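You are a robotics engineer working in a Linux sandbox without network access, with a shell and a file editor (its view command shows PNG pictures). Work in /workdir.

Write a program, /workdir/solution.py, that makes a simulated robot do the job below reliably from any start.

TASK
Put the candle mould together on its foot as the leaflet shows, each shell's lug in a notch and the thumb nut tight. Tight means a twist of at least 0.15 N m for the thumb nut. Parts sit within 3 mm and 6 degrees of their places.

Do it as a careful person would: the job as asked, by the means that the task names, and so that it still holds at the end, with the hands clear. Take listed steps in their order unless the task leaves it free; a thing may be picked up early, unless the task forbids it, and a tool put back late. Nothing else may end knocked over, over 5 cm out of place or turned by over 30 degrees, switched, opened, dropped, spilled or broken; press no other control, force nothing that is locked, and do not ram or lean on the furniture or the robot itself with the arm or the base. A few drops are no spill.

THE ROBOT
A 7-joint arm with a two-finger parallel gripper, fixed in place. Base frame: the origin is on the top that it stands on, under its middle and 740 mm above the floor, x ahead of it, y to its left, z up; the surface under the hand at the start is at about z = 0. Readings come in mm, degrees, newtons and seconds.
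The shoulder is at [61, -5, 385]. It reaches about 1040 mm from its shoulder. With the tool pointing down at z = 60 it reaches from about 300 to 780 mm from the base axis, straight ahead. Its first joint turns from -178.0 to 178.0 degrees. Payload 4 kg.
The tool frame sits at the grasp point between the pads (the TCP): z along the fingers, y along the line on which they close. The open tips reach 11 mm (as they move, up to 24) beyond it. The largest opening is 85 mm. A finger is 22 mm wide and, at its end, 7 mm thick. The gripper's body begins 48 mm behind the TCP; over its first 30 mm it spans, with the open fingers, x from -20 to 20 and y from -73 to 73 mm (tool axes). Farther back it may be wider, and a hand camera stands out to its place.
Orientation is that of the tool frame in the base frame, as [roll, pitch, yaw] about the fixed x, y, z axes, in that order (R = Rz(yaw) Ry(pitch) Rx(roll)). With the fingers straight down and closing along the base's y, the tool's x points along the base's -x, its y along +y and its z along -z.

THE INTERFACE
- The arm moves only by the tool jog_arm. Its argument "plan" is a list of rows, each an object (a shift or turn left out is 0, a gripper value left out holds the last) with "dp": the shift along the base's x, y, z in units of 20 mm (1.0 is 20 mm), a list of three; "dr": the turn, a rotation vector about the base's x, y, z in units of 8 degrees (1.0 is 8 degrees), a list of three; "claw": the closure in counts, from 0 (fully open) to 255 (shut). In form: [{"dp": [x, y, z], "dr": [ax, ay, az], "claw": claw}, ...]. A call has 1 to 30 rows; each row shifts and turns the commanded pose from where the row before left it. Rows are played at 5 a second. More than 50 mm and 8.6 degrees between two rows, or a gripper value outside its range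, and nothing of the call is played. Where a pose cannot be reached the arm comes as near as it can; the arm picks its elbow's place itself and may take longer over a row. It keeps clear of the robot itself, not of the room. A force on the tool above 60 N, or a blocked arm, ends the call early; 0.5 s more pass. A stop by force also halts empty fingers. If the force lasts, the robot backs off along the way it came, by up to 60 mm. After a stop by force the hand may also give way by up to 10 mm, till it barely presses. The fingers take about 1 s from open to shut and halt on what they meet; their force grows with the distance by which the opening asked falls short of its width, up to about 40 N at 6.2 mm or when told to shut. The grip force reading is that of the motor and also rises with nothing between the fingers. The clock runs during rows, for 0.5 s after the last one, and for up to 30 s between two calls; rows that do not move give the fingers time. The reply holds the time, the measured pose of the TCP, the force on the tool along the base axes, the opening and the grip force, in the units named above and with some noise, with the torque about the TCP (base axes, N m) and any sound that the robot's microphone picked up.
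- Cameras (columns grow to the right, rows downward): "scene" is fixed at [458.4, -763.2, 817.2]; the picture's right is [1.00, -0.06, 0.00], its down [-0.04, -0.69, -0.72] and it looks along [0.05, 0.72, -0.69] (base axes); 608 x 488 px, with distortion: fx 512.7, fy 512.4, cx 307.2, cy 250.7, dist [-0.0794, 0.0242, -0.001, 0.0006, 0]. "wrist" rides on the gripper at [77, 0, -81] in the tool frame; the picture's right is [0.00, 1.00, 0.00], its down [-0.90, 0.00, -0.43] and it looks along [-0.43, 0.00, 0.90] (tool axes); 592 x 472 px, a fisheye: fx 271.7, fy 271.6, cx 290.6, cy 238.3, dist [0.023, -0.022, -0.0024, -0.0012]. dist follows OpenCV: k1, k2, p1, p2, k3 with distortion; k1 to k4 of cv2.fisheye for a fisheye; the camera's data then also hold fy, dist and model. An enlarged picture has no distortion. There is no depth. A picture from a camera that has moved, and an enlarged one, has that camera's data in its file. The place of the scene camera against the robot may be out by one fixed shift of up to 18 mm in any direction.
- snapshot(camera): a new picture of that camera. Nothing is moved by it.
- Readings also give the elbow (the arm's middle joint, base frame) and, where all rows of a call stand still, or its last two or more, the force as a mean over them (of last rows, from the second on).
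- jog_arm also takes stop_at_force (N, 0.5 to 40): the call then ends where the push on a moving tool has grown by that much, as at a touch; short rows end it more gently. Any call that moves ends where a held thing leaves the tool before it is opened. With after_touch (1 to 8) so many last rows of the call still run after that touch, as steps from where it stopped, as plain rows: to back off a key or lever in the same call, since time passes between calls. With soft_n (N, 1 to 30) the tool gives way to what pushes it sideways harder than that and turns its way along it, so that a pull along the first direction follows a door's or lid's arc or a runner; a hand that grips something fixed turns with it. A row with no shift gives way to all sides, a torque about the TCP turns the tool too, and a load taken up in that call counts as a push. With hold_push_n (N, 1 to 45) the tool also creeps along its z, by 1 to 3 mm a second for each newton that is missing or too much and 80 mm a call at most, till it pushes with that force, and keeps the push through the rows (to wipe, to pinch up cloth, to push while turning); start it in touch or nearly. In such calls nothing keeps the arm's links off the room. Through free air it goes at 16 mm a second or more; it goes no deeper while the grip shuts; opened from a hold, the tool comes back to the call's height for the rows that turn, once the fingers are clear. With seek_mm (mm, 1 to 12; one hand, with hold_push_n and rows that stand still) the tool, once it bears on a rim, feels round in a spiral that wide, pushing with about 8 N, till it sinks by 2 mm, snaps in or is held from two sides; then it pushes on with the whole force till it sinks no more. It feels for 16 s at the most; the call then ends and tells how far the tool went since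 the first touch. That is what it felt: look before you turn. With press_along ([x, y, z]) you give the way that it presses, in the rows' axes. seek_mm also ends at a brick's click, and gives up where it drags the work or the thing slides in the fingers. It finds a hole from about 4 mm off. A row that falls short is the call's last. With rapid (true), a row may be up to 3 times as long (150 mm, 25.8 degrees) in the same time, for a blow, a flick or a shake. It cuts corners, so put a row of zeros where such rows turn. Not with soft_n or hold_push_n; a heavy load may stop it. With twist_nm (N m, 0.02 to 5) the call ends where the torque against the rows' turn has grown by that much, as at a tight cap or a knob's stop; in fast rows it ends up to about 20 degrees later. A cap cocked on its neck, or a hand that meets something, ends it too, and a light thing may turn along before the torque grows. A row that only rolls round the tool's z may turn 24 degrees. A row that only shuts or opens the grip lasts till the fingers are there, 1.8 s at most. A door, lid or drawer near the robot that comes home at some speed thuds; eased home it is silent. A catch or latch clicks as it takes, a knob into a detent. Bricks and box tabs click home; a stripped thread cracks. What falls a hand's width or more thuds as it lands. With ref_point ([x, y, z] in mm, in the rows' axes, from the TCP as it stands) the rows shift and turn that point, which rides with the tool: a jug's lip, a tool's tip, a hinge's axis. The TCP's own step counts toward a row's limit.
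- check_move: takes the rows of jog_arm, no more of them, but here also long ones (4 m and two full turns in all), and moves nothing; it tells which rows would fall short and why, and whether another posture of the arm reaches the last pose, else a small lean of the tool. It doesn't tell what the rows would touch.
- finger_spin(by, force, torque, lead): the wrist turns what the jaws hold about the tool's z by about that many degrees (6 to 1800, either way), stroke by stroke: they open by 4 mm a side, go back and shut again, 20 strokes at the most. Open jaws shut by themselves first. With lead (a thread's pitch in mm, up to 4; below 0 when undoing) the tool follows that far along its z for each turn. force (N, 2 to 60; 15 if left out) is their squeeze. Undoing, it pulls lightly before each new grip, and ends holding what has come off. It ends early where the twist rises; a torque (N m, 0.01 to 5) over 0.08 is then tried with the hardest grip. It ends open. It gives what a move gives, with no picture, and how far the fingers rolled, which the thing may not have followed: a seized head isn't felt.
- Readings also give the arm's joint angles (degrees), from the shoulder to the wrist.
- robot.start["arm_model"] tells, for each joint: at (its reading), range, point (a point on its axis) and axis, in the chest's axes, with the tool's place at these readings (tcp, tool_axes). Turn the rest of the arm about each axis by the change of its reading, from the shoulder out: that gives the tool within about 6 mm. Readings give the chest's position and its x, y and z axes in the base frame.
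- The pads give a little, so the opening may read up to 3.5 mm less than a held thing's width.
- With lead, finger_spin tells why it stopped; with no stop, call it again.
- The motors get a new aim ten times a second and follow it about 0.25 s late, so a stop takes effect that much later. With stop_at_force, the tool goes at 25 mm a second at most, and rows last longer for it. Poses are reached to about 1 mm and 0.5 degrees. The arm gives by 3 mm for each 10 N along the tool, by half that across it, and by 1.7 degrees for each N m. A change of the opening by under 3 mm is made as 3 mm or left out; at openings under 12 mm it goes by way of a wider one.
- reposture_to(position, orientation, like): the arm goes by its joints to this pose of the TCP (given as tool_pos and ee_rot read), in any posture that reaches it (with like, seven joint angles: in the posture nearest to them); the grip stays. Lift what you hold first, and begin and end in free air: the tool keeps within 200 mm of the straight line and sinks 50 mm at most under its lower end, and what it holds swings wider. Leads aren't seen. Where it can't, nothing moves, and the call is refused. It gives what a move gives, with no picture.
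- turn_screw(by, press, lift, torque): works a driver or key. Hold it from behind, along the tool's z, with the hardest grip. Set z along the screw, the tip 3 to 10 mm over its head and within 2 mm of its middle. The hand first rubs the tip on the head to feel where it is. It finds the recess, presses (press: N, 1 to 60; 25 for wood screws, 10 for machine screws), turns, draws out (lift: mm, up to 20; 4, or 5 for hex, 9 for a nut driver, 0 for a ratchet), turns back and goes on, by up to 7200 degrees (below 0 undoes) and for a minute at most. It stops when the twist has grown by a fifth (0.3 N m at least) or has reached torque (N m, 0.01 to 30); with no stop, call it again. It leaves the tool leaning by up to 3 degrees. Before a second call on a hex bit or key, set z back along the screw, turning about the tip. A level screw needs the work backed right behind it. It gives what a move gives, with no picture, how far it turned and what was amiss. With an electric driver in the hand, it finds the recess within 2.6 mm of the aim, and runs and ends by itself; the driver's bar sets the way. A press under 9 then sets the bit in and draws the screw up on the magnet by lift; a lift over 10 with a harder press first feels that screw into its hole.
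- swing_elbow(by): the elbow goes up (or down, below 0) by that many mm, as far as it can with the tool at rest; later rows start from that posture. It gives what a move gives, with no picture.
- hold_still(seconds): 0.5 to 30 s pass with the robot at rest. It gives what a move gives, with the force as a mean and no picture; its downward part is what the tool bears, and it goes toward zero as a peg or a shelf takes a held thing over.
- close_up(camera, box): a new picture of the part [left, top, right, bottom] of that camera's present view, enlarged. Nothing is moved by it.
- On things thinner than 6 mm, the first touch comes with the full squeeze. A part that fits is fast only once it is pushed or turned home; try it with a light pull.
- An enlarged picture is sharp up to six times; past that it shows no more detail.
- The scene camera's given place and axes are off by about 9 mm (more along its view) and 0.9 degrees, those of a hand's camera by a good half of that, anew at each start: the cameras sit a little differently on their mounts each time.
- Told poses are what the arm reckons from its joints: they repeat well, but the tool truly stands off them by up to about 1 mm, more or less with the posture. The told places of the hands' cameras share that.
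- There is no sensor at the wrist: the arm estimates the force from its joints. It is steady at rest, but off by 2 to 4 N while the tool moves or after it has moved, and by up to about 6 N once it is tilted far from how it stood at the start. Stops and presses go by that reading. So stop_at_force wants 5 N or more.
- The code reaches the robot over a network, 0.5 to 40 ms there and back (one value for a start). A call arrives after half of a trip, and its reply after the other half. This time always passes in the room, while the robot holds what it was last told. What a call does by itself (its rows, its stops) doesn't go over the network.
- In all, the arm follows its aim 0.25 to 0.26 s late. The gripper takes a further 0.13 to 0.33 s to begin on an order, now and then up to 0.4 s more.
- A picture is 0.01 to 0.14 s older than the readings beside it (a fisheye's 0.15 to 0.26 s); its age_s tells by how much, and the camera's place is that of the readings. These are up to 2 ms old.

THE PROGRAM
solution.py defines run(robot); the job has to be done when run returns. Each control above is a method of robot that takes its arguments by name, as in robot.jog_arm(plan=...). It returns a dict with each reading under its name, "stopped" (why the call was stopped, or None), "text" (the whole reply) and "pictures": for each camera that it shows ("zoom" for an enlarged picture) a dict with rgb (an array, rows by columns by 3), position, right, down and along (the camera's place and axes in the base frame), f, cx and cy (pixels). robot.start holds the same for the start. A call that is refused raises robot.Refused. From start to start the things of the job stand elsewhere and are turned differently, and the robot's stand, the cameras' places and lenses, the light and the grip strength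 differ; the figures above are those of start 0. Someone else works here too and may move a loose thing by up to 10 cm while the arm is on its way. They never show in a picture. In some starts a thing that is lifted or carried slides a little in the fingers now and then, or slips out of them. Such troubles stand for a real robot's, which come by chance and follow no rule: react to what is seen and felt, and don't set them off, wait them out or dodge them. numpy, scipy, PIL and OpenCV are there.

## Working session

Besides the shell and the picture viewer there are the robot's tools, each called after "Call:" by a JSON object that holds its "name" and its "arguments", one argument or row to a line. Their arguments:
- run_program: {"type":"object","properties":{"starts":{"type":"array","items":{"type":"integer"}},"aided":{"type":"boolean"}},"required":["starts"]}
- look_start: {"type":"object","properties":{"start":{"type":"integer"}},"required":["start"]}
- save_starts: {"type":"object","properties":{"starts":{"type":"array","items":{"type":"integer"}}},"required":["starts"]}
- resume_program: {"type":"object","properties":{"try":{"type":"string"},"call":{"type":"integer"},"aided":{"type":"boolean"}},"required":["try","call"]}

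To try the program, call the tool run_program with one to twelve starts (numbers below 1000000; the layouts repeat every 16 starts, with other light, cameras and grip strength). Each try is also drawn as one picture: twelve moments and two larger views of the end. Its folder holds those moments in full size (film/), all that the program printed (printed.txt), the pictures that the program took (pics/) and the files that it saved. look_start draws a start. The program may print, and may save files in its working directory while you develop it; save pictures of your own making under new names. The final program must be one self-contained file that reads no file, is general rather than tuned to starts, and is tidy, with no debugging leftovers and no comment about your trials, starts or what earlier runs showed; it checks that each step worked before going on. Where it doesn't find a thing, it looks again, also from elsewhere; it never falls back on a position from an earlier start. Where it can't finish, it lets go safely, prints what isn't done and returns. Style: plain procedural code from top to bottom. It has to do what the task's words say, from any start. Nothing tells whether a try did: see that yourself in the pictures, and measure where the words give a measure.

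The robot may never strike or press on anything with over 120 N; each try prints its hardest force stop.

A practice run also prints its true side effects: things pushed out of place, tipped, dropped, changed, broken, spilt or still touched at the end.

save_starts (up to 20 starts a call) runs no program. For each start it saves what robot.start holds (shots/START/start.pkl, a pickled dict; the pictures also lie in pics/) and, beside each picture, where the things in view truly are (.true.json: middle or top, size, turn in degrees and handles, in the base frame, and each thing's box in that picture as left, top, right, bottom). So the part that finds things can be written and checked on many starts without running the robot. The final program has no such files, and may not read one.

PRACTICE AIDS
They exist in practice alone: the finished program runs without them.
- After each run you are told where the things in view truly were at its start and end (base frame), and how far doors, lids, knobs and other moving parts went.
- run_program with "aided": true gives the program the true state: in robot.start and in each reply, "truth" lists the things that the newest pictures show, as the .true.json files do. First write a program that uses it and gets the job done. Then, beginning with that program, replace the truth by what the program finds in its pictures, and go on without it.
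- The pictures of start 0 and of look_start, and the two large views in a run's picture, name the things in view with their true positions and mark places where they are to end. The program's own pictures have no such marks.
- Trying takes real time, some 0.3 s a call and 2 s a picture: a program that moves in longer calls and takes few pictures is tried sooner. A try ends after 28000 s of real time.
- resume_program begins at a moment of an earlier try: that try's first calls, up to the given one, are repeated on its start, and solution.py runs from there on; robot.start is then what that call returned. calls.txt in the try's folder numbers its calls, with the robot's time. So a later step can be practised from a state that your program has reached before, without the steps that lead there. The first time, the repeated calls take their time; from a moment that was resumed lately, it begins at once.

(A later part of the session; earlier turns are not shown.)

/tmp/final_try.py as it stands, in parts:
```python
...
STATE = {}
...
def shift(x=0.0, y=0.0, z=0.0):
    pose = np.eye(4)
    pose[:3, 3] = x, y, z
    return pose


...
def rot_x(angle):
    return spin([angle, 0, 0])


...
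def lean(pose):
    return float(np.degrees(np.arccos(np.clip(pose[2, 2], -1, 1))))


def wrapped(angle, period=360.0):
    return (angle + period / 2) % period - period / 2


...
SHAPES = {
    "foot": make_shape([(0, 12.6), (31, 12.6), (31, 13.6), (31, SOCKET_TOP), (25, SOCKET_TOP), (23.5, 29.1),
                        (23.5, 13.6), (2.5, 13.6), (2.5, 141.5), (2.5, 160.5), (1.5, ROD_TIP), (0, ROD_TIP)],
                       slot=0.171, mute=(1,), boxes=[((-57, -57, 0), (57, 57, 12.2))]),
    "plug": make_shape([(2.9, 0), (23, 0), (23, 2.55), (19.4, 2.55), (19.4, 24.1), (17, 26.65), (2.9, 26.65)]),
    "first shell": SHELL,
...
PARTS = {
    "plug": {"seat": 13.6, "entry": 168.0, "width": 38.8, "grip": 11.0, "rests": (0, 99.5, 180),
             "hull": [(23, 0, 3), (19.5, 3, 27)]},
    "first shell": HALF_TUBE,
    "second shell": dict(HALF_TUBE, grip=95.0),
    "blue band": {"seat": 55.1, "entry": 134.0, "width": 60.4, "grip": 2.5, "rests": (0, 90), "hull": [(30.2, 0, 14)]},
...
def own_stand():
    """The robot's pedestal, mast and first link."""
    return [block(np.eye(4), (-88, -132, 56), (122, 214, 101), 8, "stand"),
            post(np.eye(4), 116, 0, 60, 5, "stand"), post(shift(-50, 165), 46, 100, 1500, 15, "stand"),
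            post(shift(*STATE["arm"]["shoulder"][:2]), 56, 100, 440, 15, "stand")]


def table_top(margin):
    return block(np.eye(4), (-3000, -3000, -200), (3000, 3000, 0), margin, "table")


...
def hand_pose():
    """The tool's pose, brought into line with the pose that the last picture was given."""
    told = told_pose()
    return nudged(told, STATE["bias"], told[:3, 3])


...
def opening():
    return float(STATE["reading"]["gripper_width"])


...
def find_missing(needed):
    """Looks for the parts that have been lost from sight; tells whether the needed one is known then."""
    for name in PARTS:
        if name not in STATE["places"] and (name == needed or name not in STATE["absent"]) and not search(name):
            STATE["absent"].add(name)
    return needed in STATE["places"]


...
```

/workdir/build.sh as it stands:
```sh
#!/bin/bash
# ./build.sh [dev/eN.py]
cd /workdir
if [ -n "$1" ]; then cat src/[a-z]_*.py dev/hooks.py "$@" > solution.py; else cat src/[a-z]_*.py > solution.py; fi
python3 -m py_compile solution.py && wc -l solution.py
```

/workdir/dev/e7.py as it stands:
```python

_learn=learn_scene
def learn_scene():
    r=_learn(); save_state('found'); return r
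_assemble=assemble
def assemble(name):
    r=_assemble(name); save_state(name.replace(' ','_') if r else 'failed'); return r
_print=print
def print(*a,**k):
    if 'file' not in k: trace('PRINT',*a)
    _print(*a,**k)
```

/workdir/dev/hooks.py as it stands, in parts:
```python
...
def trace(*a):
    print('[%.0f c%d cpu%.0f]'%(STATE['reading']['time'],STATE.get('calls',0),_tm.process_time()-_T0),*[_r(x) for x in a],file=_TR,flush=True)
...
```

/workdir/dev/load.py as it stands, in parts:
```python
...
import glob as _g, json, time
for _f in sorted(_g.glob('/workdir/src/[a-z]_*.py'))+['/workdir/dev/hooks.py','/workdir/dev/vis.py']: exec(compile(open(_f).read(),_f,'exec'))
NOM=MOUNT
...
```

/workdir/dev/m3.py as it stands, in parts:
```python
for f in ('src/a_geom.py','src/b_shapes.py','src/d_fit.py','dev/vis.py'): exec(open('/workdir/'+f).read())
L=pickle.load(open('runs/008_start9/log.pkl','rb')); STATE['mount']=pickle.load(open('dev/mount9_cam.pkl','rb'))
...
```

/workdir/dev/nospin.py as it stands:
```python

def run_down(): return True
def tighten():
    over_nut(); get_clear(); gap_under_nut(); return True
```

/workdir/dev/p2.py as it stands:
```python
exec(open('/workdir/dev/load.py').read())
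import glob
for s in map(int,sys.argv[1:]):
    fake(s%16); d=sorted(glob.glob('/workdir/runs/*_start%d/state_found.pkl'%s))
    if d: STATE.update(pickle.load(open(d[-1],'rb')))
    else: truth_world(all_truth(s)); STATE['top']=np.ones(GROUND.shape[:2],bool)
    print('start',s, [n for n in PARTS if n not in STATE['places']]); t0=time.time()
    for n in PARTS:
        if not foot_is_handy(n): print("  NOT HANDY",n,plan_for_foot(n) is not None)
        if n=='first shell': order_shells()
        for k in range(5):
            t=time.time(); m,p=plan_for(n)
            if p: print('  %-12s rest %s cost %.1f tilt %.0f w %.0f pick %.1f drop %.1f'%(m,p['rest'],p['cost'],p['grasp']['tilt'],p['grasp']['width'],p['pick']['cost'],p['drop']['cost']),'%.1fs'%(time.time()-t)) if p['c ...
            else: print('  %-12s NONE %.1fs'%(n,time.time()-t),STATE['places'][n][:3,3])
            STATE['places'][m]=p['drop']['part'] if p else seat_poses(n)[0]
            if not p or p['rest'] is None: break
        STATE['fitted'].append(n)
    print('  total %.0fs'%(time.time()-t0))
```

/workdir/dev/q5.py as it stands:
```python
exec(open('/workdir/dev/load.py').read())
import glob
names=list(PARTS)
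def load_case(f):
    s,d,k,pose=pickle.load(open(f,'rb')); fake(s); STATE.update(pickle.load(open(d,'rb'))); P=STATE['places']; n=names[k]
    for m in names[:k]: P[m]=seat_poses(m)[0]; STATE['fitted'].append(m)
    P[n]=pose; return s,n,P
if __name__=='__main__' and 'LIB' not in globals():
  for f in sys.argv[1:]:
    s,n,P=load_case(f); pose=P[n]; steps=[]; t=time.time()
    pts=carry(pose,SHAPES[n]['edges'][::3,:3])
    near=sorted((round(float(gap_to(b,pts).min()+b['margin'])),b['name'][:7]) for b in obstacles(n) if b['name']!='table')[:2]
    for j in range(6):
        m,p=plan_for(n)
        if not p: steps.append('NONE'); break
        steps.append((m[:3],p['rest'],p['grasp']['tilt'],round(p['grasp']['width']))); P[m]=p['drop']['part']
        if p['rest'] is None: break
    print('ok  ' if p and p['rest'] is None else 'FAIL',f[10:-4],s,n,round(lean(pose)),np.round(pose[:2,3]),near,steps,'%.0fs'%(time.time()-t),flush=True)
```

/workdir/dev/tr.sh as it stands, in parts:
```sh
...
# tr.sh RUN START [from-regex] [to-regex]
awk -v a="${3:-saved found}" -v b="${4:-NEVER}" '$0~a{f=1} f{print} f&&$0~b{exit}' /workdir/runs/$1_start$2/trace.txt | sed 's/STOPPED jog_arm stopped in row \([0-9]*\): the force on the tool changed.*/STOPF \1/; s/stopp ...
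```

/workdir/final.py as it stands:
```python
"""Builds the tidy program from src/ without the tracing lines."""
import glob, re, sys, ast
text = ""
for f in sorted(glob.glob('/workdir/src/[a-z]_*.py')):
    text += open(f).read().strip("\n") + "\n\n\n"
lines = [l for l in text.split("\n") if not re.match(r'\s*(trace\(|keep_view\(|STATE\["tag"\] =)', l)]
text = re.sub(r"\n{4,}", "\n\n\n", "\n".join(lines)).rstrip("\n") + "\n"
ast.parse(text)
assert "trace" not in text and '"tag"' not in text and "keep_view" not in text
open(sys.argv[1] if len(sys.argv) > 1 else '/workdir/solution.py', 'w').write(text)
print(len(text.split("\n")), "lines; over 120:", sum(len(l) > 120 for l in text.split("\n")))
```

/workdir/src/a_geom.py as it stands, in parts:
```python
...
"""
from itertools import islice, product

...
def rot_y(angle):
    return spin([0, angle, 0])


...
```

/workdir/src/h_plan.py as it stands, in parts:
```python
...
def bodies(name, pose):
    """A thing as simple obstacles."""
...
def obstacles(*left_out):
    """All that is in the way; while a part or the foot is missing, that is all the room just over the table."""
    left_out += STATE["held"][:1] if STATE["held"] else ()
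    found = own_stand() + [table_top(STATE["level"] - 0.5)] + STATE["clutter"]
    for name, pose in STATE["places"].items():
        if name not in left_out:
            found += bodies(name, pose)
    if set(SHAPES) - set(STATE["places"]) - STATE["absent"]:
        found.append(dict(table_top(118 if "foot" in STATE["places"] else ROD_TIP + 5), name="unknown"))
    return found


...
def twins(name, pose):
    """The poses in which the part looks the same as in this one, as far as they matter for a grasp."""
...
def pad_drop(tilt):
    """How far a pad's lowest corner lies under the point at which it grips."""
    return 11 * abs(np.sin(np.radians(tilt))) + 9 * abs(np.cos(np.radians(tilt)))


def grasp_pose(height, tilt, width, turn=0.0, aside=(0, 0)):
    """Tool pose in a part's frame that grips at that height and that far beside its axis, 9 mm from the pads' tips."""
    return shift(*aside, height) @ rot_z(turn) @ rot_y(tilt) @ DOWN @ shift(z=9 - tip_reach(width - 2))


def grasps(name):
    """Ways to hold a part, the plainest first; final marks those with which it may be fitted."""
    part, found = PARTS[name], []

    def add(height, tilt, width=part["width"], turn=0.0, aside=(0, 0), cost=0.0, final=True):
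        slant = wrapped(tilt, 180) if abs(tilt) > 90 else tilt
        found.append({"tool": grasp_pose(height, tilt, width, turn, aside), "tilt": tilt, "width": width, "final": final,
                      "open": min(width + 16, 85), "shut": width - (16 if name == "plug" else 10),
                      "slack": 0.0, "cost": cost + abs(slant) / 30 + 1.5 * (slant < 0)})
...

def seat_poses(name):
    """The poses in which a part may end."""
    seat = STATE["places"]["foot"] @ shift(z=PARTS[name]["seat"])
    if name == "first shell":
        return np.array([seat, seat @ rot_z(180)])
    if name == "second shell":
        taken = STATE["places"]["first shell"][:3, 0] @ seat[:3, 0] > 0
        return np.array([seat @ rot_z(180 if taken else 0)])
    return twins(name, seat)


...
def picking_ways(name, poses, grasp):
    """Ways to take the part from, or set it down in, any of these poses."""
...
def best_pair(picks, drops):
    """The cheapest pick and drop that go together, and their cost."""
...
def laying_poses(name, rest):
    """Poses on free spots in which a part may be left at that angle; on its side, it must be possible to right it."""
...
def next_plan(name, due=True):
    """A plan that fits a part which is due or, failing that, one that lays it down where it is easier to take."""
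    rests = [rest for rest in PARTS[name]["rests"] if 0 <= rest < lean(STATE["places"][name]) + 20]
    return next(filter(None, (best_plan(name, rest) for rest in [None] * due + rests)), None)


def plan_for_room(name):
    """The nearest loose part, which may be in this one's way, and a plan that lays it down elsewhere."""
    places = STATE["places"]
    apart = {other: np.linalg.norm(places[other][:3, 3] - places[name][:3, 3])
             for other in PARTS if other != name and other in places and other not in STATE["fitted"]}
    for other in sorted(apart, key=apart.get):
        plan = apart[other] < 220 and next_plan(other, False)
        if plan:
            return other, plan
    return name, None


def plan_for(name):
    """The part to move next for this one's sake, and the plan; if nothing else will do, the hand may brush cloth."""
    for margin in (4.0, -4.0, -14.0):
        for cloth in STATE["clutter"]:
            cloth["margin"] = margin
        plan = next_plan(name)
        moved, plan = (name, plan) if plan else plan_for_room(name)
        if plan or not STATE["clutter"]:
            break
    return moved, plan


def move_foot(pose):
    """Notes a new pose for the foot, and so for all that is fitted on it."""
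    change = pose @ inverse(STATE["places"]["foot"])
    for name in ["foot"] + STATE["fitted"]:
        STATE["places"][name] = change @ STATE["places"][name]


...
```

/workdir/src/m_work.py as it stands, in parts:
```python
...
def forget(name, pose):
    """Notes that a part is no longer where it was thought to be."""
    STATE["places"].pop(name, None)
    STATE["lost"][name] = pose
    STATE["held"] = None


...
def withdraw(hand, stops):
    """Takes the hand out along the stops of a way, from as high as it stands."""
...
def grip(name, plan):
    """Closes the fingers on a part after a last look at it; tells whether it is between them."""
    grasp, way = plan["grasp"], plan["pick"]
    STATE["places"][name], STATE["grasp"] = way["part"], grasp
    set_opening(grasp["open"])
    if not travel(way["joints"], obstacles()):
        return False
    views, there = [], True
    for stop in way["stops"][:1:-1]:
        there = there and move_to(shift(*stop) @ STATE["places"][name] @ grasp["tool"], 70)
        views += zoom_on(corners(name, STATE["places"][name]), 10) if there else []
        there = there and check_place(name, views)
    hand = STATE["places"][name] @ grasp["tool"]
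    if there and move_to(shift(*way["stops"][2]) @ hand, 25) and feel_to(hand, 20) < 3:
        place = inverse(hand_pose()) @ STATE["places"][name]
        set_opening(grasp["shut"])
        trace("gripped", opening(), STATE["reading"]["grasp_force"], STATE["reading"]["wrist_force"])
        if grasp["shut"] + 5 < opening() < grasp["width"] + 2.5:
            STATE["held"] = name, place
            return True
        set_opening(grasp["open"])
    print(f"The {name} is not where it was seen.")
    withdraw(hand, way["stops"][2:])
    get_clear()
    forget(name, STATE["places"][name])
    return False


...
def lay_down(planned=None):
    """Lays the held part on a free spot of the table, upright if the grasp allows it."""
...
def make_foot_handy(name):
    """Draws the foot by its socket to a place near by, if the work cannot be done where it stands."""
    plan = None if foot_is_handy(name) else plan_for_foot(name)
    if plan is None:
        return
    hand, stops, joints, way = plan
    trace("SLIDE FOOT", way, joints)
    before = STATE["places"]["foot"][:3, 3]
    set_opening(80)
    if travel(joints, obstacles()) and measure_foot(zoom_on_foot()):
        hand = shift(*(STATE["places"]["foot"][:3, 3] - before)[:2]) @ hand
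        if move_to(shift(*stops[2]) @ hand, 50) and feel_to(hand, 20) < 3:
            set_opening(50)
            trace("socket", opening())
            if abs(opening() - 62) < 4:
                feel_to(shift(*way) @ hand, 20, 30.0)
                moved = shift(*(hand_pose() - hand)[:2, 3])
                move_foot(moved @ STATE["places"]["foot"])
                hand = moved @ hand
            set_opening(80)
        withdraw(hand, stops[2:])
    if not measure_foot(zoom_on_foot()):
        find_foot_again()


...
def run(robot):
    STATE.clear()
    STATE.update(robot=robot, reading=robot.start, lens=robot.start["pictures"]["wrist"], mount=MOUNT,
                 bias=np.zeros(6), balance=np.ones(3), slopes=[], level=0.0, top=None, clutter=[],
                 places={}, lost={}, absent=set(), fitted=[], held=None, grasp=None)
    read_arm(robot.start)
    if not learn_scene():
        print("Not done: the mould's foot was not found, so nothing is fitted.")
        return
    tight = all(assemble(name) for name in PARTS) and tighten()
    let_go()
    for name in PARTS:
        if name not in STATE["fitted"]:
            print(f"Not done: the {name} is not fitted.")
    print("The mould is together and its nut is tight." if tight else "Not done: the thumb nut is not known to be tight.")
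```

```bash
cd /workdir; cp -r src bak/src_311450; python3 - <<'E'
def sub(f,a,b):
    s=open(f).read(); assert s.count(a)==1,(f,a,s.count(a)); open(f,'w').write(s.replace(a,b))
s=open('src/h_plan.py').read()
a=s.index('def grasps(name):'); b=s.index('def seat_poses(name):')
s=s[:a]+'''def make_grasp(name, height, tilt, width=None, turn=0.0, aside=(0, 0), cost=0.0, final=False):
    """A way to hold a part; final marks one with which it may be fitted."""
    width = width or PARTS[name]["width"]
    slant = wrapped(tilt, 180) if abs(tilt) > 90 else tilt
    return {"tool": grasp_pose(height, tilt, width, turn, aside), "tilt": tilt, "width": width, "final": final,
            "open": min(width + (10 if STATE["cramped"] else 16), 85), "shut": max(width - (16 if name == "plug" else 10), 0),
            "slack": 0.0, "cost": cost + abs(slant) / 30 + 1.5 * (slant < 0)}


def spare_grasps(name):
    """Further ways to hold a part, good only for taking it out of a cramped place."""
    top, found = SHAPES[name]["high"], []
    for tilt in (0, 15, 30, 45, -15, -30):
        if "shell" in name:
            for (height, width), (turn, way) in product(((20, 45.9), (57, 51.8), (86, 45.9)), ((0, 1), (180, -1))):
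                found += [make_grasp(name, height, way * (90 + tilt), width, turn, (2.5 + pad_drop(tilt), 0)),
                          make_grasp(name, height, -way * (90 + tilt), width, turn, (-2, 0))]
        elif name == "wick bar":
            found += [make_grasp(name, 2.2 + pad_drop(tilt), tilt, aside=(along, 0)) for along in (-22, 22)]
            found.append(dict(make_grasp(name, 0, tilt, 9.0), tool=shift(z=4.5) @ rot_x(90) @ grasp_pose(pad_drop(tilt) - 3, tilt, 9.0)))
        else:
            found += [make_grasp(name, top[2] - 7.5 + pad_drop(tilt), tilt), make_grasp(name, 0.6 * top[2], 90 + tilt, aside=(3, 0))]
            if "band" in name and abs(tilt) <= 15:
                found += [make_grasp(name, 5 + pad_drop(tilt), tilt, 6.5, aside=(0, side * (top[0] - 3.3))) for side in (1, -1)]
            elif 180 in PARTS[name]["rests"]:
                found.append(make_grasp(name, {"plug": 12, "collar": 8}.get(name, 10) - pad_drop(tilt), 180 + tilt,
                                        {"plug": 46, "collar": 57}.get(name)))
    return [dict(grasp, cost=grasp["cost"] + 3) for grasp in found]


def grasps(name):
    """Ways to hold a part, the plainest first."""
    found = spare_grasps(name) if STATE["cramped"] else []
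    add = lambda *arguments, **options: found.append(make_grasp(name, *arguments, **options))
    for tilt in (0, 15, 30, 45, 58, 64, 70, -15, -25, -35):
        height = PARTS[name]["grip"] + pad_drop(tilt)
        add(height, tilt, final=name != "thumb nut" or tilt == 0)
        if "shell" in name:
            add(height, tilt, turn=180, final=True)
        if name == "wick bar":
            add(height, tilt, 72, 90, cost=2, final=True)
        if name == "wick bar" and tilt >= 45:
            add(height, tilt, 72, 90, (0, pad_drop(tilt - 90) - 6.8), cost=3)
        if 180 in PARTS[name]["rests"]:
            top = SHAPES[name]["high"]
            add(top[2] - 2.5 - pad_drop(tilt), 180 + tilt, 2 * top[0])
    if "shell" in name:
        add(99, 90, turn=180, final=name == "first shell")
        for turn, way in ((0, 1), (180, -1)):
            add(PARTS[name]["grip"] + 9, 0, turn=turn, aside=(7, 0), cost=0.3, final=True)
            for tilt in (70, 90, 110, 125):
                add(97, way * tilt, turn=turn, aside=(2.5 + pad_drop(tilt - 90), 0))
                add(97, -way * tilt, turn=turn, aside=(2, 0))
            for tilt, side in product((25, 45, 60, -25), (1, -1)):
                add(100, tilt, 44.7, turn + 18 * side, (3.5, 0.6 * side), cost=3)
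    return sorted(found, key=lambda grasp: grasp["cost"])


'''+s[b:]
a=s.index('def plan_for(name):'); b=s.index('def move_foot(pose):')
s=s[:a]+'''def plan_for(name):
    """The part to move next for this one's sake, and the plan; narrow margins are the last resort."""
    for STATE["cramped"] in (False, True):
        plan = next_plan(name)
        if plan:
            return name, plan
    STATE["cramped"] = False
    return plan_for_room(name)


'''+s[b:]
open('src/h_plan.py','w').write(s)
sub('src/h_plan.py','''    found = own_stand() + [table_top(STATE["level"] - 0.5)] + STATE["clutter"]
    for name, pose in STATE["places"].items():
        if name not in left_out:
            found += bodies(name, pose)
''','''    found = STATE["clutter"] + [body for name, pose in STATE["places"].items() if name not in left_out
                                for body in bodies(name, pose)]
    if STATE["cramped"]:
        found = [dict(body, margin=-12 if body["name"] == "cloth" else min(body["margin"], 0.3 * body["margin"])) for body in found]
    found += own_stand() + [table_top(STATE["level"] - 0.5)]
''')
sub('src/h_plan.py','''if 0 <= rest < lean(STATE["places"][name]) + 20]''','''if abs(rest) < lean(STATE["places"][name]) + 20]''')
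sub('src/m_work.py','held=None, grasp=None)','held=None, grasp=None, cramped=False)')
sub('src/m_work.py','if grasp["shut"] + 5 < opening()','if grasp["shut"] + 3.5 < opening()')
sub('dev/hooks.py','grasp=None)','grasp=None,cramped=False)')
E
export OMP_NUM_THREADS=1; (python3 dev/q5.py /tmp/case_3_* > /tmp/a.txt 2>&1 &); timeout 570 python3 dev/q5.py /tmp/case_4_* > /tmp/b.txt 2>&1; while pgrep -f q5.py >/dev/null; do sleep 2; done; cat /tmp/a.txt /tmp/b.txt | sed "s/, / /g; s/'//g" | cut -c1-150 | sort | awk '/^FAIL/{print} /^ok/{n++} !/^ok|^FAIL/{print} END{print n" ok"}'
```

```text
FAIL 3_191 3 blue band 0 [505. 134.] [(0 leaflet) (20 leaflet)] [NONE] 2s
FAIL 3_27 0 thumb nut 90 [451.  66.] [(5 foot) (42 foot)] [NONE] 4s
FAIL 3_6 13 thumb nut 90 [444. -34.] [(0 foot) (46 foot)] [NONE] 5s
FAIL 4_5 4 thumb nut 90 [477.   6.] [(0 foot) (17 foot)] [NONE] 4s
FAIL 4_56 13 first shell 90 [475. -80.] [(0 foot) (8 leaflet)] [(thu 0 0 27) (sec 0 0 46) NONE] 33s
51 ok
```

```bash
cd /workdir; python3 - <<'E'
def sub(f,a,b):
    s=open(f).read(); assert s.count(a)==1,(f,a,s.count(a)); open(f,'w').write(s.replace(a,b))
s=open('src/h_plan.py').read()
a=s.index('def make_grasp('); b=s.index('def seat_poses(name):')
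s=s[:a]+'''def make_grasp(name, height, tilt, width=None, turn=0.0, aside=(0, 0), cost=0.0, final=False, frame=np.eye(4)):
    """A way to hold a part; final marks one with which it may be fitted."""
    width = width or PARTS[name]["width"]
    slant = wrapped(tilt, 180) if abs(tilt) > 90 else tilt
    return {"tool": frame @ grasp_pose(height, tilt, width, turn, aside), "tilt": tilt, "width": width,
            "open": min(width + (10 if STATE["cramped"] else 16), 85),
            "shut": max(width - (16 if name == "plug" else 10), 0),
            "final": final, "slack": 0.0, "cost": cost + abs(slant) / 30 + 1.5 * (slant < 0)}


def spare_grasps(name):
    """Further ways to hold a part, good only for taking it out of a cramped place."""
    radius, _, top = SHAPES[name]["high"]
    make, found = partial(make_grasp, name, cost=3), []
    for tilt in (0, 15, 30, 45, -15, -30):
        drop = pad_drop(tilt)
        if "shell" in name:
            for (height, width), (turn, way) in product(((18, 45.9), (57, 51.8), (90, 45.9)), ((0, 1), (180, -1))):
                found += [make(height, way * (90 + tilt), width, turn, (2.5 + drop, 0)),
                          make(height, -way * (90 + tilt), width, turn, (-2, 0))]
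        elif name == "wick bar":
            found += [make(2.2 + drop, tilt, aside=(along, 0)) for along in (-22, 22)]
            found.append(make(drop - 3, tilt, top, frame=shift(z=top / 2) @ rot_x(90)))
        else:
            found += [make(min(top - 7.5, 16) + drop, tilt), make(0.6 * top, 90 + tilt, aside=(3, 0))]
        if "band" in name and abs(tilt) <= 15:
            found += [make(5 + drop, tilt, 6.5, aside=(0, side * (radius - 3.3))) for side in (1, -1)]
        if name in ("plug", "thumb nut"):
            found.append(make(11 - drop, 180 + tilt, 2 * radius))
        if name == "thumb nut":
            found.append(make(drop - 9, tilt, top, turn=90, frame=shift(z=top / 2) @ rot_y(90)))
    return found


def grasps(name):
    """Ways to hold a part, the plainest first."""
    radius, _, top = SHAPES[name]["high"]
    make, found = partial(make_grasp, name), spare_grasps(name) if STATE["cramped"] else []
    for tilt in (0, 15, 30, 45, 58, 64, 70, -15, -25, -35):
        height = PARTS[name]["grip"] + pad_drop(tilt)
        found.append(make(height, tilt, final=name != "thumb nut" or tilt == 0))
        if "shell" in name:
            found.append(make(height, tilt, turn=180, final=True))
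        if name == "wick bar":
            found.append(make(height, tilt, 72, 90, cost=2, final=True))
        if name == "wick bar" and tilt >= 45:
            found.append(make(height, tilt, 72, 90, (0, pad_drop(tilt - 90) - 6.8), cost=3))
        if 180 in PARTS[name]["rests"]:
            found.append(make(top - 2.5 - pad_drop(tilt), 180 + tilt, 2 * radius))
    if "shell" in name:
        found.append(make(99, 90, turn=180, final=name == "first shell"))
        for turn, way in ((0, 1), (180, -1)):
            found.append(make(PARTS[name]["grip"] + 9, 0, turn=turn, aside=(7, 0), cost=0.3, final=True))
            for tilt in (70, 90, 110, 125):
                found += [make(97, way * tilt, turn=turn, aside=(2.5 + pad_drop(tilt - 90), 0)),
                          make(97, -way * tilt, turn=turn, aside=(2, 0))]
            for tilt, side in product((25, 45, 60, -25), (1, -1)):
                found.append(make(100, tilt, 44.7, turn + 18 * side, (3.5, 0.6 * side), cost=3))
    return sorted(found, key=lambda grasp: grasp["cost"])


'''+s[b:]
a=s.index('def plan_for_room(name):'); b=s.index('def move_foot(pose):')
s=s[:a]+'''def helps_to_move(others, name):
    """Whether there would be a plan for a part if these others were gone."""
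    places = STATE["places"]
    STATE["places"] = dict(places, **{other: shift(z=-500) for other in others})
    plan = next_plan(name)
    STATE["places"] = places
    return plan is not None


def plan_for_room(name):
    """A loose part that is in this one's way, and a plan that lays it down elsewhere."""
    places = STATE["places"]
    apart = {other: np.linalg.norm(places[other][:3, 3] - places[name][:3, 3])
             for other in PARTS if other != name and other in places and other not in STATE["fitted"]}
    near = sorted((other for other in apart if apart[other] < 250), key=apart.get)
    if near and helps_to_move(near, name):
        for other in sorted(near, key=lambda other: not helps_to_move([other], name)):
            plan = next_plan(other, False)
            if plan:
                return other, plan
    return name, None


def plan_for(name):
    """The part to move next for this one's sake, and the plan; narrow margins are the last resort."""
    for cramped in (False, True):
        STATE["cramped"] = cramped
        plan = next_plan(name)
        moved, plan = (name, plan) if plan else plan_for_room(name)
        if plan:
            break
    return moved, plan


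'''+s[b:]
open('src/h_plan.py','w').write(s)
sub('src/a_geom.py','from itertools import islice, product','from functools import partial\nfrom itertools import islice, product')
sub('src/m_work.py','''        if plan is None:
            forget(name, STATE["places"][name])
            continue
        trace("plan", moved, plan["rest"], plan["cost"], plan["grasp"]["tilt"], plan["grasp"]["width"], plan["pick"]["joints"], plan["drop"]["joints"])
        if not grip(moved, plan):
            continue
''','''        plan and trace("plan", moved, plan["rest"], plan["cost"], plan["grasp"]["tilt"], plan["grasp"]["width"], STATE["cramped"], plan["pick"]["joints"], plan["drop"]["joints"])
        if plan is None:
            forget(name, STATE["places"][name])
        gripped = plan is not None and grip(moved, plan)
        STATE["cramped"] = False
        if not gripped:
            continue
''')
sub('final.py',r'''(trace\(|''',r'''(trace\(|plan and trace\(|''')
E
cat > dev/e14.py <<'E'
_RNG=np.random.default_rng(5)
_grasps=grasps
def _step(name,rest,spare):
    global grasps
    if not find_missing(name): return
    poses=laying_poses(name,rest)
    STATE['cramped']=spare
    G=spare_grasps(name) if spare else grasps(name)
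    plan=None
    for k in _RNG.permutation(len(G)):
        g=G[k]
        picks=picking_ways(name,twins(name,STATE['places'][name]),g)
        drops=picks and picking_ways(name,poses,g)
        if drops:
            cost,pick,drop=best_pair(picks,drops); plan={'grasp':g,'pick':pick,'drop':drop}; break
    trace('SCRAMBLE',name,'from',lean(STATE['places'][name]),'to',rest,spare,plan and (g['tilt'],g['width'],g['tool'][:3,3]))
    ok=plan and grip(name,plan)
    STATE['cramped']=False
    if ok:
        withdraw(hand_pose(),plan['pick']['stops'][2:]); lay_down(plan['drop'])
_assemble2=assemble
def assemble(name):
    global _RNG
    _RNG=np.random.default_rng(int(abs(STATE['places']['foot'][0,3])*100)+len(STATE['fitted']))
    rests=PARTS[name]['rests']
    if 'band' in name:
        _step(name,0,True); _step(name,0,True)
    elif name=='second shell':
        _step(name,-90,False); _step(name,-90,True)
    else:
        _step(name,0,True) if 'shell' not in name else 0
        _step(name,rests[1],False); _step(name,rests[1],True)
    return _assemble2(name)
E
export OMP_NUM_THREADS=1; python3 dev/q5.py /tmp/case_3_27.pkl /tmp/case_3_6.pkl /tmp/case_4_5.pkl /tmp/case_3_1?.pkl /tmp/case_4_1?.pkl | sed "s/, / /g; s/'//g" | cut -c1-170; python3 dev/p2.py 15 | cut -c1-90; ./build.sh dev/e7.py dev/nospin.py dev/e14.py
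```

```text
FAIL 3_27 0 thumb nut 90 [451.  66.] [(5 foot) (42 foot)] [NONE] 5s
FAIL 3_6 13 thumb nut 90 [444. -34.] [(0 foot) (46 foot)] [NONE] 5s
ok   4_5 4 thumb nut 90 [477.   6.] [(0 foot) (17 foot)] [(thu 90 30 15) (thu 90 225 27) (thu 0 -35 27) (thu None 0 27)] 8s
ok   3_12 6 second shell 95 [650.  28.] [(3 leaflet) (6 leaflet)] [(sec 0 60 46) (sec None 30 46)] 7s
FAIL 4_10 13 collar 180 [ 427. -154.] [(0 foot) (11 leaflet)] [NONE] 7s
ok   4_12 0 first shell 95 [253.  47.] [(2 tray 1) (15 tray 1)] [(fir 95.4 -135 46) (fir None 90 46)] 11s
ok   4_14 3 thumb nut 180 [397. 395.] [(0 tray 1) (22 peg 180)] [(thu 90 225 27) (thu 90 238 27) (thu 0 64 27) (thu None 0 27)] 7s
ok   4_15 0 first shell 90 [190. 157.] [(16 tray 1) (19 tray 1)] [(fir -90 125 46) (fir 0 70 46) (fir None 15 46)] 5s
ok   4_19 10 second shell 90 [340.  27.] [(28 foot) (57 foot)] [(sec -90 -125 46) (sec 0 70 46) (sec None 15 46)] 6s
start 15 []
  second shell rest 0 cost 4.9 tilt -25 w 46 pick 0.0 drop 0.0 5.4s
  plug         rest None cost 8.2 tilt 45 w 39 pick 2.2 drop 3.1 0.7s
  total 14s
2333 solution.py
```

```bash
cd /workdir; python3 - <<'E'
def sub(f,a,b):
    s=open(f).read(); assert s.count(a)==1,(f,a,s.count(a)); open(f,'w').write(s.replace(a,b))
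sub('src/h_plan.py','''        if name in ("plug", "thumb nut"):
            found.append(make(11 - drop, 180 + tilt, 2 * radius))
''','''        if 180 in PARTS[name]["rests"]:
            depth, width = (7, 57) if name == "collar" else (11, 2 * radius)
            found.append(make(depth - drop, 180 + tilt, width))
''')
E
python3 dev/q5.py /tmp/case_4_10.pkl | cut -c1-200; ./build.sh dev/e7.py dev/nospin.py dev/e14.py
```

```text
ok   4_10 13 collar 180 [ 427. -154.] [(0, 'foot'), (11, 'leaflet')] [('col', 180, 195, 57), ('col', 85.6, 238, 59), ('col', None, -15, 59)] 10s
2334 solution.py
```

Call:
{"name": "run_program", "arguments": {
  "starts": [115,121,125,126]
}}

```text
start 115: the program ran to its end; ended at 2113 s after 1229 calls; force stops 0; side effects: none; picture: runs/024_start115/film.png
truly, at the start (base frame, mm): mould foot middle [322.0, 211.0, 81.0], turned 153.0 degrees; seal plug middle [230.0, 407.0, 19.0], turned 167.0 degrees; mould shell middle [143.0, 323.0, 55.0], turned -35.0 degrees; mould shell middle [403.0, 469.0, 55.0], turned 128.0 degrees; wide blue band middle [322.0, -159.0, 12.0], turned -92.0 degrees; narrow yellow band middle [326.0, -59.0, 12.0], turned -92.0 degrees; pouring collar middle [226.0, -247.0, 11.0], turned -164.0 degrees; wick bar middle [226.0, -55.0, 10.0], turned -92.0 degrees; thumb nut middle [345.0, 550.0, 9.0], turned -100.0 degrees; candle mould leaflet middle [536.0, 136.0, 133.0], turned -90.0 degrees; mould parts tray middle [274.0, -107.0, 5.0], turned -92.0 degrees
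truly, at the end (base frame, mm): mould foot middle [322.0, 211.0, 81.0], turned 153.0 degrees; mould shell middle [336.0, 205.0, 72.0], turned -27.0 degrees; mould shell middle [309.0, 218.0, 72.0], turned 153.0 degrees; wide blue band middle [323.0, 211.0, 63.0], turned -14.0 degrees; narrow yellow band middle [322.0, 211.0, 99.0], turned 43.0 degrees; pouring collar middle [323.0, 211.0, 131.0], turned 72.0 degrees; wick bar middle [323.0, 212.0, 146.0], turned 153.0 degrees; thumb nut middle [322.0, 211.0, 162.0], turned 168.0 degrees; shell tray middle [289.0, 432.0, 7.0], turned -88.0 degrees; candle mould leaflet middle [536.0, 136.0, 133.0], turned -90.0 degrees; pink daisy t-shirt middle [296.0, 713.0, 32.0], its own corners (two of the hem, then the upper outer ends) [[301.0, 634.0, 1.0], [292.0, 706.0, 1.0], [394.0, 762.0, 1.0], [219.0, 658.0, 1.0]], the middle of its top edge [318.0, 797.0, 5.0], 21% lying open
The yellow band is not where it was seen.
The wick bar has left the fingers.
The wick bar has left the fingers.
The thumb nut has left the fingers.
The thumb nut has left the fingers.
The thumb nut has left the fingers.
The thumb nut has left the fingers.
The thumb nut has left the fingers.
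The mould is together and its nut is tight.

start 121: the program ran to its end; ended at 2528 s after 1385 calls; force stops 0; side effects: none; picture: runs/024_start121/film.png
truly, at the start (base frame, mm): mould foot middle [366.0, -87.0, 81.0], turned -117.0 degrees; seal plug middle [635.0, 65.0, 14.0], turned -177.0 degrees; mould shell middle [506.0, 185.0, 60.0], turned -112.0 degrees; mould shell middle [320.0, 114.0, 55.0], turned 57.0 degrees; wide blue band middle [259.0, -223.0, 7.0], turned 33.0 degrees; narrow yellow band middle [134.0, -351.0, 12.0], turned 126.0 degrees; pouring collar middle [46.0, -272.0, 16.0], turned -135.0 degrees; wick bar middle [36.0, -393.0, 5.0], turned -88.0 degrees; thumb nut middle [635.0, 201.0, 8.0], turned -61.0 degrees; candle mould leaflet middle [508.0, -237.0, 133.0], turned -141.0 degrees
truly, at the end (base frame, mm): mould foot middle [316.0, -98.0, 81.0], turned -109.0 degrees; mould shell middle [311.0, -113.0, 72.0], turned -108.0 degrees; mould shell middle [320.0, -84.0, 72.0], turned 72.0 degrees; wide blue band middle [316.0, -99.0, 63.0], turned 60.0 degrees; narrow yellow band middle [316.0, -99.0, 99.0], turned -143.0 degrees; pouring collar middle [316.0, -98.0, 131.0], turned -94.0 degrees; wick bar middle [316.0, -99.0, 146.0], turned 72.0 degrees; thumb nut middle [316.0, -98.0, 162.0], turned -102.0 degrees; candle mould leaflet middle [508.0, -237.0, 133.0], turned -141.0 degrees; mould parts tray middle [117.0, -272.0, 5.0], turned -135.0 degrees; shell tray middle [513.0, 124.0, 7.0], turned -135.0 degrees
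The wick bar is not where it was seen.
The mould is together and its nut is tight.

start 125: the program ran to its end; ended at 2052 s after 1193 calls; force stops 0; side effects: none; picture: runs/024_start125/film.png
truly, at the start (base frame, mm): mould foot middle [365.0, -89.0, 81.0], turned 162.0 degrees; seal plug middle [519.0, 192.0, 19.0], turned -146.0 degrees; mould shell middle [497.0, -42.0, 55.0], turned 93.0 degrees; mould shell middle [613.0, 65.0, 55.0], turned 136.0 degrees; wide blue band middle [54.0, -416.0, 7.0], turned 39.0 degrees; narrow yellow band middle [296.0, -257.0, 7.0], turned -38.0 degrees; pouring collar middle [117.0, -343.0, 16.0], turned -63.0 degrees; wick bar middle [117.0, -202.0, 10.0], turned -135.0 degrees; thumb nut middle [428.0, 10.0, 8.0], turned 172.0 degrees; candle mould leaflet middle [509.0, -270.0, 133.0], turned -134.0 degrees
truly, at the end (base frame, mm): mould foot middle [337.0, -46.0, 81.0], turned 163.0 degrees; mould shell middle [323.0, -41.0, 72.0], turned 162.0 degrees; mould shell middle [352.0, -51.0, 72.0], turned -19.0 degrees; wide blue band middle [338.0, -45.0, 63.0], turned 142.0 degrees; narrow yellow band middle [338.0, -45.0, 99.0], turned 21.0 degrees; pouring collar middle [337.0, -46.0, 131.0], turned 0.0 degrees; wick bar middle [337.0, -46.0, 146.0], turned -17.0 degrees; thumb nut middle [337.0, -46.0, 162.0], turned -57.0 degrees; candle mould leaflet middle [509.0, -270.0, 133.0], turned -134.0 degrees; mould parts tray middle [117.0, -272.0, 5.0], turned -135.0 degrees; shell tray middle [515.0, 135.0, 7.0], turned -125.0 degrees
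The mould is together and its nut is tight.

start 126: the program ran to its end; ended at 2147 s after 1278 calls; force stops 0; side effects: none; picture: runs/024_start126/film.png
truly, at the start (base frame, mm): mould foot middle [334.0, -38.0, 81.0], turned 127.0 degrees; seal plug middle [482.0, 134.0, 19.0], turned 98.0 degrees; mould shell middle [709.0, 201.0, 55.0], turned 34.0 degrees; mould shell middle [358.0, 143.0, 55.0], turned 148.0 degrees; wide blue band middle [121.0, -321.0, 12.0], turned 135.0 degrees; narrow yellow band middle [336.0, -214.0, 7.0], turned -87.0 degrees; pouring collar middle [68.0, -254.0, 16.0], turned -129.0 degrees; wick bar middle [225.0, -349.0, 5.0], turned -168.0 degrees; thumb nut middle [588.0, 86.0, 13.0], turned 178.0 degrees; candle mould leaflet middle [560.0, -223.0, 133.0], turned -134.0 degrees
truly, at the end (base frame, mm): mould foot middle [334.0, -38.0, 81.0], turned 127.0 degrees; mould shell middle [343.0, -50.0, 72.0], turned -52.0 degrees; mould shell middle [325.0, -27.0, 72.0], turned 128.0 degrees; wide blue band middle [334.0, -39.0, 63.0], turned -85.0 degrees; narrow yellow band middle [334.0, -39.0, 99.0], turned -79.0 degrees; pouring collar middle [334.0, -39.0, 131.0], turned -146.0 degrees; wick bar middle [334.0, -39.0, 146.0], turned -53.0 degrees; thumb nut middle [334.0, -38.0, 162.0], turned 82.0 degrees; shell tray middle [549.0, 130.0, 7.0], turned -142.0 degrees; candle mould leaflet middle [560.0, -223.0, 133.0], turned -134.0 degrees; mould parts tray middle [139.0, -246.0, 5.0], turned -129.0 degrees
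The plug has left the fingers.
The plug has left the fingers.
The first shell has left the fingers.
solution.py:795: UserWarning: Gimbal lock detected. Setting third angle to zero since it is not possible to uniquely determine all angles.
  if not all(run_leg(start, end) for start, end in zip(route, route[1:])):
The blue band has left the fingers.
The yellow band has left the fingers.
The collar has left the fingers.
The collar has left the fingers.
The thumb nut has left the fingers.
The thumb nut has left the fingers.
The thumb nut has left the fingers.
The mould is together and its nut is tight.
```

```bash
cd /workdir; for s in 115 126; do echo == $s; grep -h "SCRAMBLE\|LOST\|PRINT The .* not where\|SLIDE\|\] plan \|gripped\|no route" runs/024_start$s/trace.txt | sed 's/ c[0-9]* cpu[0-9]*\]/]/; s/, / /g; s/\(plan .* \(True\|False\)\) .*/\1/; s/gripped \([0-9.]* [0-9.]*\).*/g \1/; s/SCRAMBLE/\nS/; s/\.[0-9][0-9]\b//g' | sed 's/^\[[0-9]*\] //' | tr '\n' '|' | sed 's/||/|/g; s/|S /\nS /g' | grep "LOST\|not where\|no route" | cut -c1-420; done
```

```text
== 115
S yellow band from 0 to 0 True [-15 56.0 [-2 0.0 28]]|PRINT The yellow band is not where it was seen.
S collar from 85 to 85.6 True [-15 59.0 [-2 0.0 35]]|g 58.8 24.7|no route|no route|no route|no route|no route|no route|no route|no route|no route|no route|plan collar None 7 58 59.0 False|g 58.4 29.1
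S wick bar from 0 to 0 True [45 18.0 [33 0.0 27]]|g 18.1 27.4|LOST 7.6 0.0 [249.5 -117 179]
S wick bar from 90 to 90 True [30 9.0 [7 -23 4.5]]|g 8.8 29.6|LOST 0.0 22.6 [269 -345 182]|plan wick bar None 5 0 18.0 False|g 18.1 27.9
S thumb nut from 14 to 0 True [0 26.7 [0.0 0.0 31.7]]|g 26.5 24.7|LOST 17.6 0.2 [344 556 73]
S thumb nut from 90.0 to 90 True [120 26.7 [16 0.0 1.4]]|g 26.5 24.5|plan thumb nut 0 8 64 26.7 False|g 26.0 25.5|LOST 16.4 0.0 [50 474 190.5]|plan thumb nut 90 5 225 26 False|g 26.7 27.2|LOST 16.4 0.0 [-23.5 496 361.1]|plan thumb nut 90 5 225 26 False|g 26.7 27.4|LOST 16.4 0.1 [-23 469 43]|plan thumb nut 90 5 225 26 False|g 26.7 27.7|LOST 16.4 0.1 [8 482 284.1]|plan thumb nut 90 5 225 26 False|g 26.7 27.9|plan thumb
== 126
S plug from 0 to 0 True [-30 38.8 [-7 0.0 41]]|g 33.7 29.1|LOST 22.4 0.1 [392 304 166]
S plug from 0 to 99.5 False [58 38.8 [11 0.0 32]]|g 33.2 28.7|LOST 22.4 0.1 [486 322 194]
S first shell from 0 to 95.4 False [-70 45.9 [-10 0.0 101]]|g 46.0 25.5|LOST 36.1 0.1 [324 246 260]
S blue band from 0 to 0 True [45 60.4 [7 0.0 27]]|g 60.1 25.1|plan blue band None 6 45 60.4 False|g 60.1 23.9|LOST 50.8 0.1 [50.6 -490 111]|plan blue band None 6 45 60.4 False|g 59.6 28.5
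S yellow band from 0 to 0 True [30 56.0 [5 0.0 29]]|g 54.8 28.5|LOST 46.4 0.1 [301 -471 86]|plan yellow band None 5 -25 56.0 False|g 54.8 28.3
S collar from 0 to 0 True [30 59.0 [5 0.0 36.3]]|g 57.2 27.3|LOST 49.3 0.1 [67 -254 31]
S collar from 0 to 85.6 False [-15 59.0 [-2 0.0 25]]|g 58.1 28.8|LOST 48.8 0.2 [74 -330 180]
S collar from 179 to 85.6 True [225 57 [-7 0.0 -15.0]]|g 55.2 27.9|no route|no route|no route|no route|no route|no route|no route|no route|no route|no route|plan collar None 6.8 64 59.0 False|g 58.7 24.0
S thumb nut from 0 to 90 False [58 26.7 [12 0.0 26]]|g 26.4 24.3|LOST 16.7 0.1 [433 319 76]
S thumb nut from 0.0 to 90 True [45 26.7 [10 0.0 32]]|g 26.0 24.0|plan thumb nut 0 5 64 26.7 False|g 26.0 23.2|LOST 17.2 0.0 [434 398 190]|plan thumb nut 90 4 225 26 False|g 26.0 23.2|plan thumb nut 0 4 58 26.7 False|g 26.4 22.9|plan thumb nut None 6 0 26.7 False|g 26.4 23.2|LOST 17.6 0.0 [268 -414.9 177]|plan thumb nut 90 4 225 26 False|g 26.8 24.3|plan thumb nut 0 4 64 26.7 False|g 26.0 24.7|plan thumb nut None 6.2
```

```bash
cd /workdir; for s in 121 125; do echo == $s; grep -h "SCRAMBLE\|LOST\|PRINT The .* not where\|SLIDE\|\] plan \|no route" runs/024_start$s/trace.txt | sed 's/ c[0-9]* cpu[0-9]*\]/]/; s/, / /g; s/\(plan .* \(True\|False\)\) .*/\1/; s/\.[0-9][0-9]\b//g' | grep -B1 -A1 "SLIDE\|not where" | cut -c1-140; done
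```

```text
== 121
[2047] plan wick bar None 6 30 18.0 False
[2066] PRINT The wick bar is not where it was seen.
[2100] plan wick bar 0 8.8 58 72 False
== 125
```

```bash
cd /workdir; for s in 121 125; do grep -h "^\[[^]]*\] foot \[\[\|calibrated\|\] tray [0-9]" runs/024_start$s/trace.txt | sed 's/, / /g' | cut -c1-150; grep -h "\] foot \[0" runs/024_start$s/trace.txt | sed -n '1,2p' | cut -c1-150; done; echo; grep -n -B9 -A14 -m1 "no route" runs/024_start115/trace.txt | grep -v "no route" | sed 's/, / /g; s/ cpu[0-9]*//' | cut -c1-150; grep "no route" runs/024_start115/trace.txt | cut -c1-24 | uniq -c; grep -B6 -m1 "not where" runs/024_start115/trace.txt | sed 's/, / /g' | cut -c1-150;  grep -B5 -m1 "not where" runs/024_start121/trace.txt | sed 's/, / /g' | cut -c1-150
```

```text
[26 c20 cpu9] foot [[[368.0 -88.0] 63.0 0.86] [[460.0 204.0] 12.0 0.17] [[348.0 -304.0] 36.0 0.14]]
[80 c52 cpu18] foot [[[312.0 -100.0] 72.0 0.85] [[452.0 196.0] 15.0 0.15] [[340.0 -304.0] 36.0 0.14]]
[113 c71 cpu21] calibrated [0.56 0.49] [78.44 -1.22 -74.24] [-0.43 0.04 -0.66] [316.65 -99.33 0.32] 71.48
[130 c77 cpu31] tray 0 1.54 [512.85 122.57 -0.01] 45.06
[141 c83 cpu33] tray 1 1.73 [116.95 -273.24 0.16] 45.06
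[464 c271 cpu64] foot [0.73] [-0.03, 0.88, -0.04] 71.49 tip [316.62, -98.24, 162.28]
[933 c472 cpu213] foot [0.62] [-0.19, -1.16, 0.86] 71.45 tip [316.57, -99.69, 163.14]
[26 c20 cpu9] foot [[[364.0 -92.0] 72.0 0.84] [[348.0 -356.0] 42.0 0.15] [[588.0 -116.0] 48.0 0.14]]
[91 c54 cpu19] foot [[[336.0 -48.0] 72.0 0.8] [[348.0 -356.0] 42.0 0.15] [[588.0 -116.0] 48.0 0.14]]
[124 c73 cpu22] calibrated [0.46 0.52] [77.62 3.24 -85.29] [0.34 -0.25 -0.39] [336.78 -44.53 0.28] 162.78
[145 c79 cpu32] tray 0 1.84 [116.27 -271.01 0.12] 44.95
[154 c85 cpu34] tray 1 1.58 [514.58 136.37 -0.06] 54.55
[457 c258 cpu72] foot [0.62] [-0.43, -0.27, 0.28] 162.71 tip [336.33, -45.06, 162.56]
[573 c332 cpu85] foot [0.57] [0.22, 0.25, 0.16] 162.78 tip [336.77, -44.56, 162.72]

244-[1101 c651] inspect collar [384.0 -336.0] 0 1 0.1 [373.36 -332.36 2.62] 0.0 loose 0.12 9.9
245-[1101 c651] inspect collar [384.0 -336.0] 85.6 1 0.63 [389.8 -339.65 28.33] 179.62 loose 0.65 86.06
246-[1101 c651] SCRAMBLE collar from 85.81 to 85.6 True [-15 59.0 [-2.77 0.0 35.61]]
247-[1117 c658] part collar [0.71] 0.71 [1.12 -0.24 0.09] [390.92 -339.89 28.42] 179.67
248-[1120 c660] part collar [0.67] 0.68 [0.05 -0.01 0.07] [390.97 -339.9 28.49] 179.66
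249-[1123 c662]   feel [0.16 0.28 -0.19] [0.0 -3.7 1.8] None
250-[1125 c663] gripped 58.8 24.7 [-0.4 -4.0 2.2]
251-[1130 c668] in hand collar 0.67 [0.28 -0.35 -0.25] [0.03 0.09 -0.07] w 58.8 24.4
252-[1136 c670]   feel [0.26 -0.49 0.42] [0.3 -2.3 1.7] None
263-[1141 c673] collar spots []
264-[1189 c695] collar spots [[[440.0 -332.0] 0.4099999964237213] [[116.0 112.0] 0.009999999776482582] [[120.0 -88.0] 0.009999999776482582] [[328.0 11
265-[1202 c703] inspect collar [440.0 -332.0] 0 1 0.09 [423.05 -337.24 -0.73] -0.0 loose 0.09 5.15
266-[1202 c703] inspect collar [440.0 -332.0] 85.6 1 0.73 [449.71 -336.79 27.42] -180.0 loose 0.74 85.91
267-[1202 c703] plan collar None 7.05 58 59.0 False [-60.08 41.02 0.0 117.83 104.33 -24.59 131.28] [-18.11 50.44 0.0 106.84 134.39 -72.79 -18.99]
      2 [1141 c673 cpu96] no rou
      1 [1141 c673 cpu97] no rou
      1 [1141 c673 cpu98] no rou
      2 [1141 c673 cpu99] no rou
      1 [1141 c673 cpu100] no ro
      1 [1141 c673 cpu101] no ro
      2 [1141 c673 cpu102] no ro
[794 c472 cpu78]   feel [0.55 -0.19 0.63] [1.8 -0.5 0.2] None
[813 c481 cpu78] CHECK blue band 0.9 [1.0 0.84 -0.43] lean 0.19 yaw -0.0
[813 c481 cpu78] saved blue_band
[813 c481 cpu79] SCRAMBLE yellow band from 0.01 to 0 True [-15 56.0 [-2.93 0.0 28.98]]
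[823 c487 cpu79] part yellow band [0.87] 0.87 [0.23 0.23 0.49] [325.32 -59.96 4.24] 165.02
[825 c489 cpu79] part yellow band [0.44 0.44] 0.01 [0.03 -0.01 0.05] [325.35 -59.97 4.3] 165.02
[825 c489 cpu79] PRINT The yellow band is not where it was seen.
[2059 c1096 cpu319] part wick bar [0.42 0.57] 0.58 [-2.86 -9.07 -0.62] [171.46 -610.82 -1.82] 149.94
[2061 c1098 cpu319] part wick bar [0.51] 0.41 [1.24 -0.7 -0.91] [172.7 -611.52 -2.73] 149.87
[2064 c1100 cpu319] STOPPED jog_arm stopped in row 6: the force on the tool changed by as much as was asked; the commanded pose now lies on the row's 
[2066 c1101 cpu319] STOPPED jog_arm stopped in row 4: the force on the tool changed by as much as was asked; the commanded pose now lies on the row's 
[2066 c1101 cpu319]   feel [-1.03 -0.55 16.97] [2.6 1.6 5.6] stopped in row 4: the force on the tool changed by as much as was asked; the commanded po
[2066 c1101 cpu319] PRINT The wick bar is not where it was seen.
```

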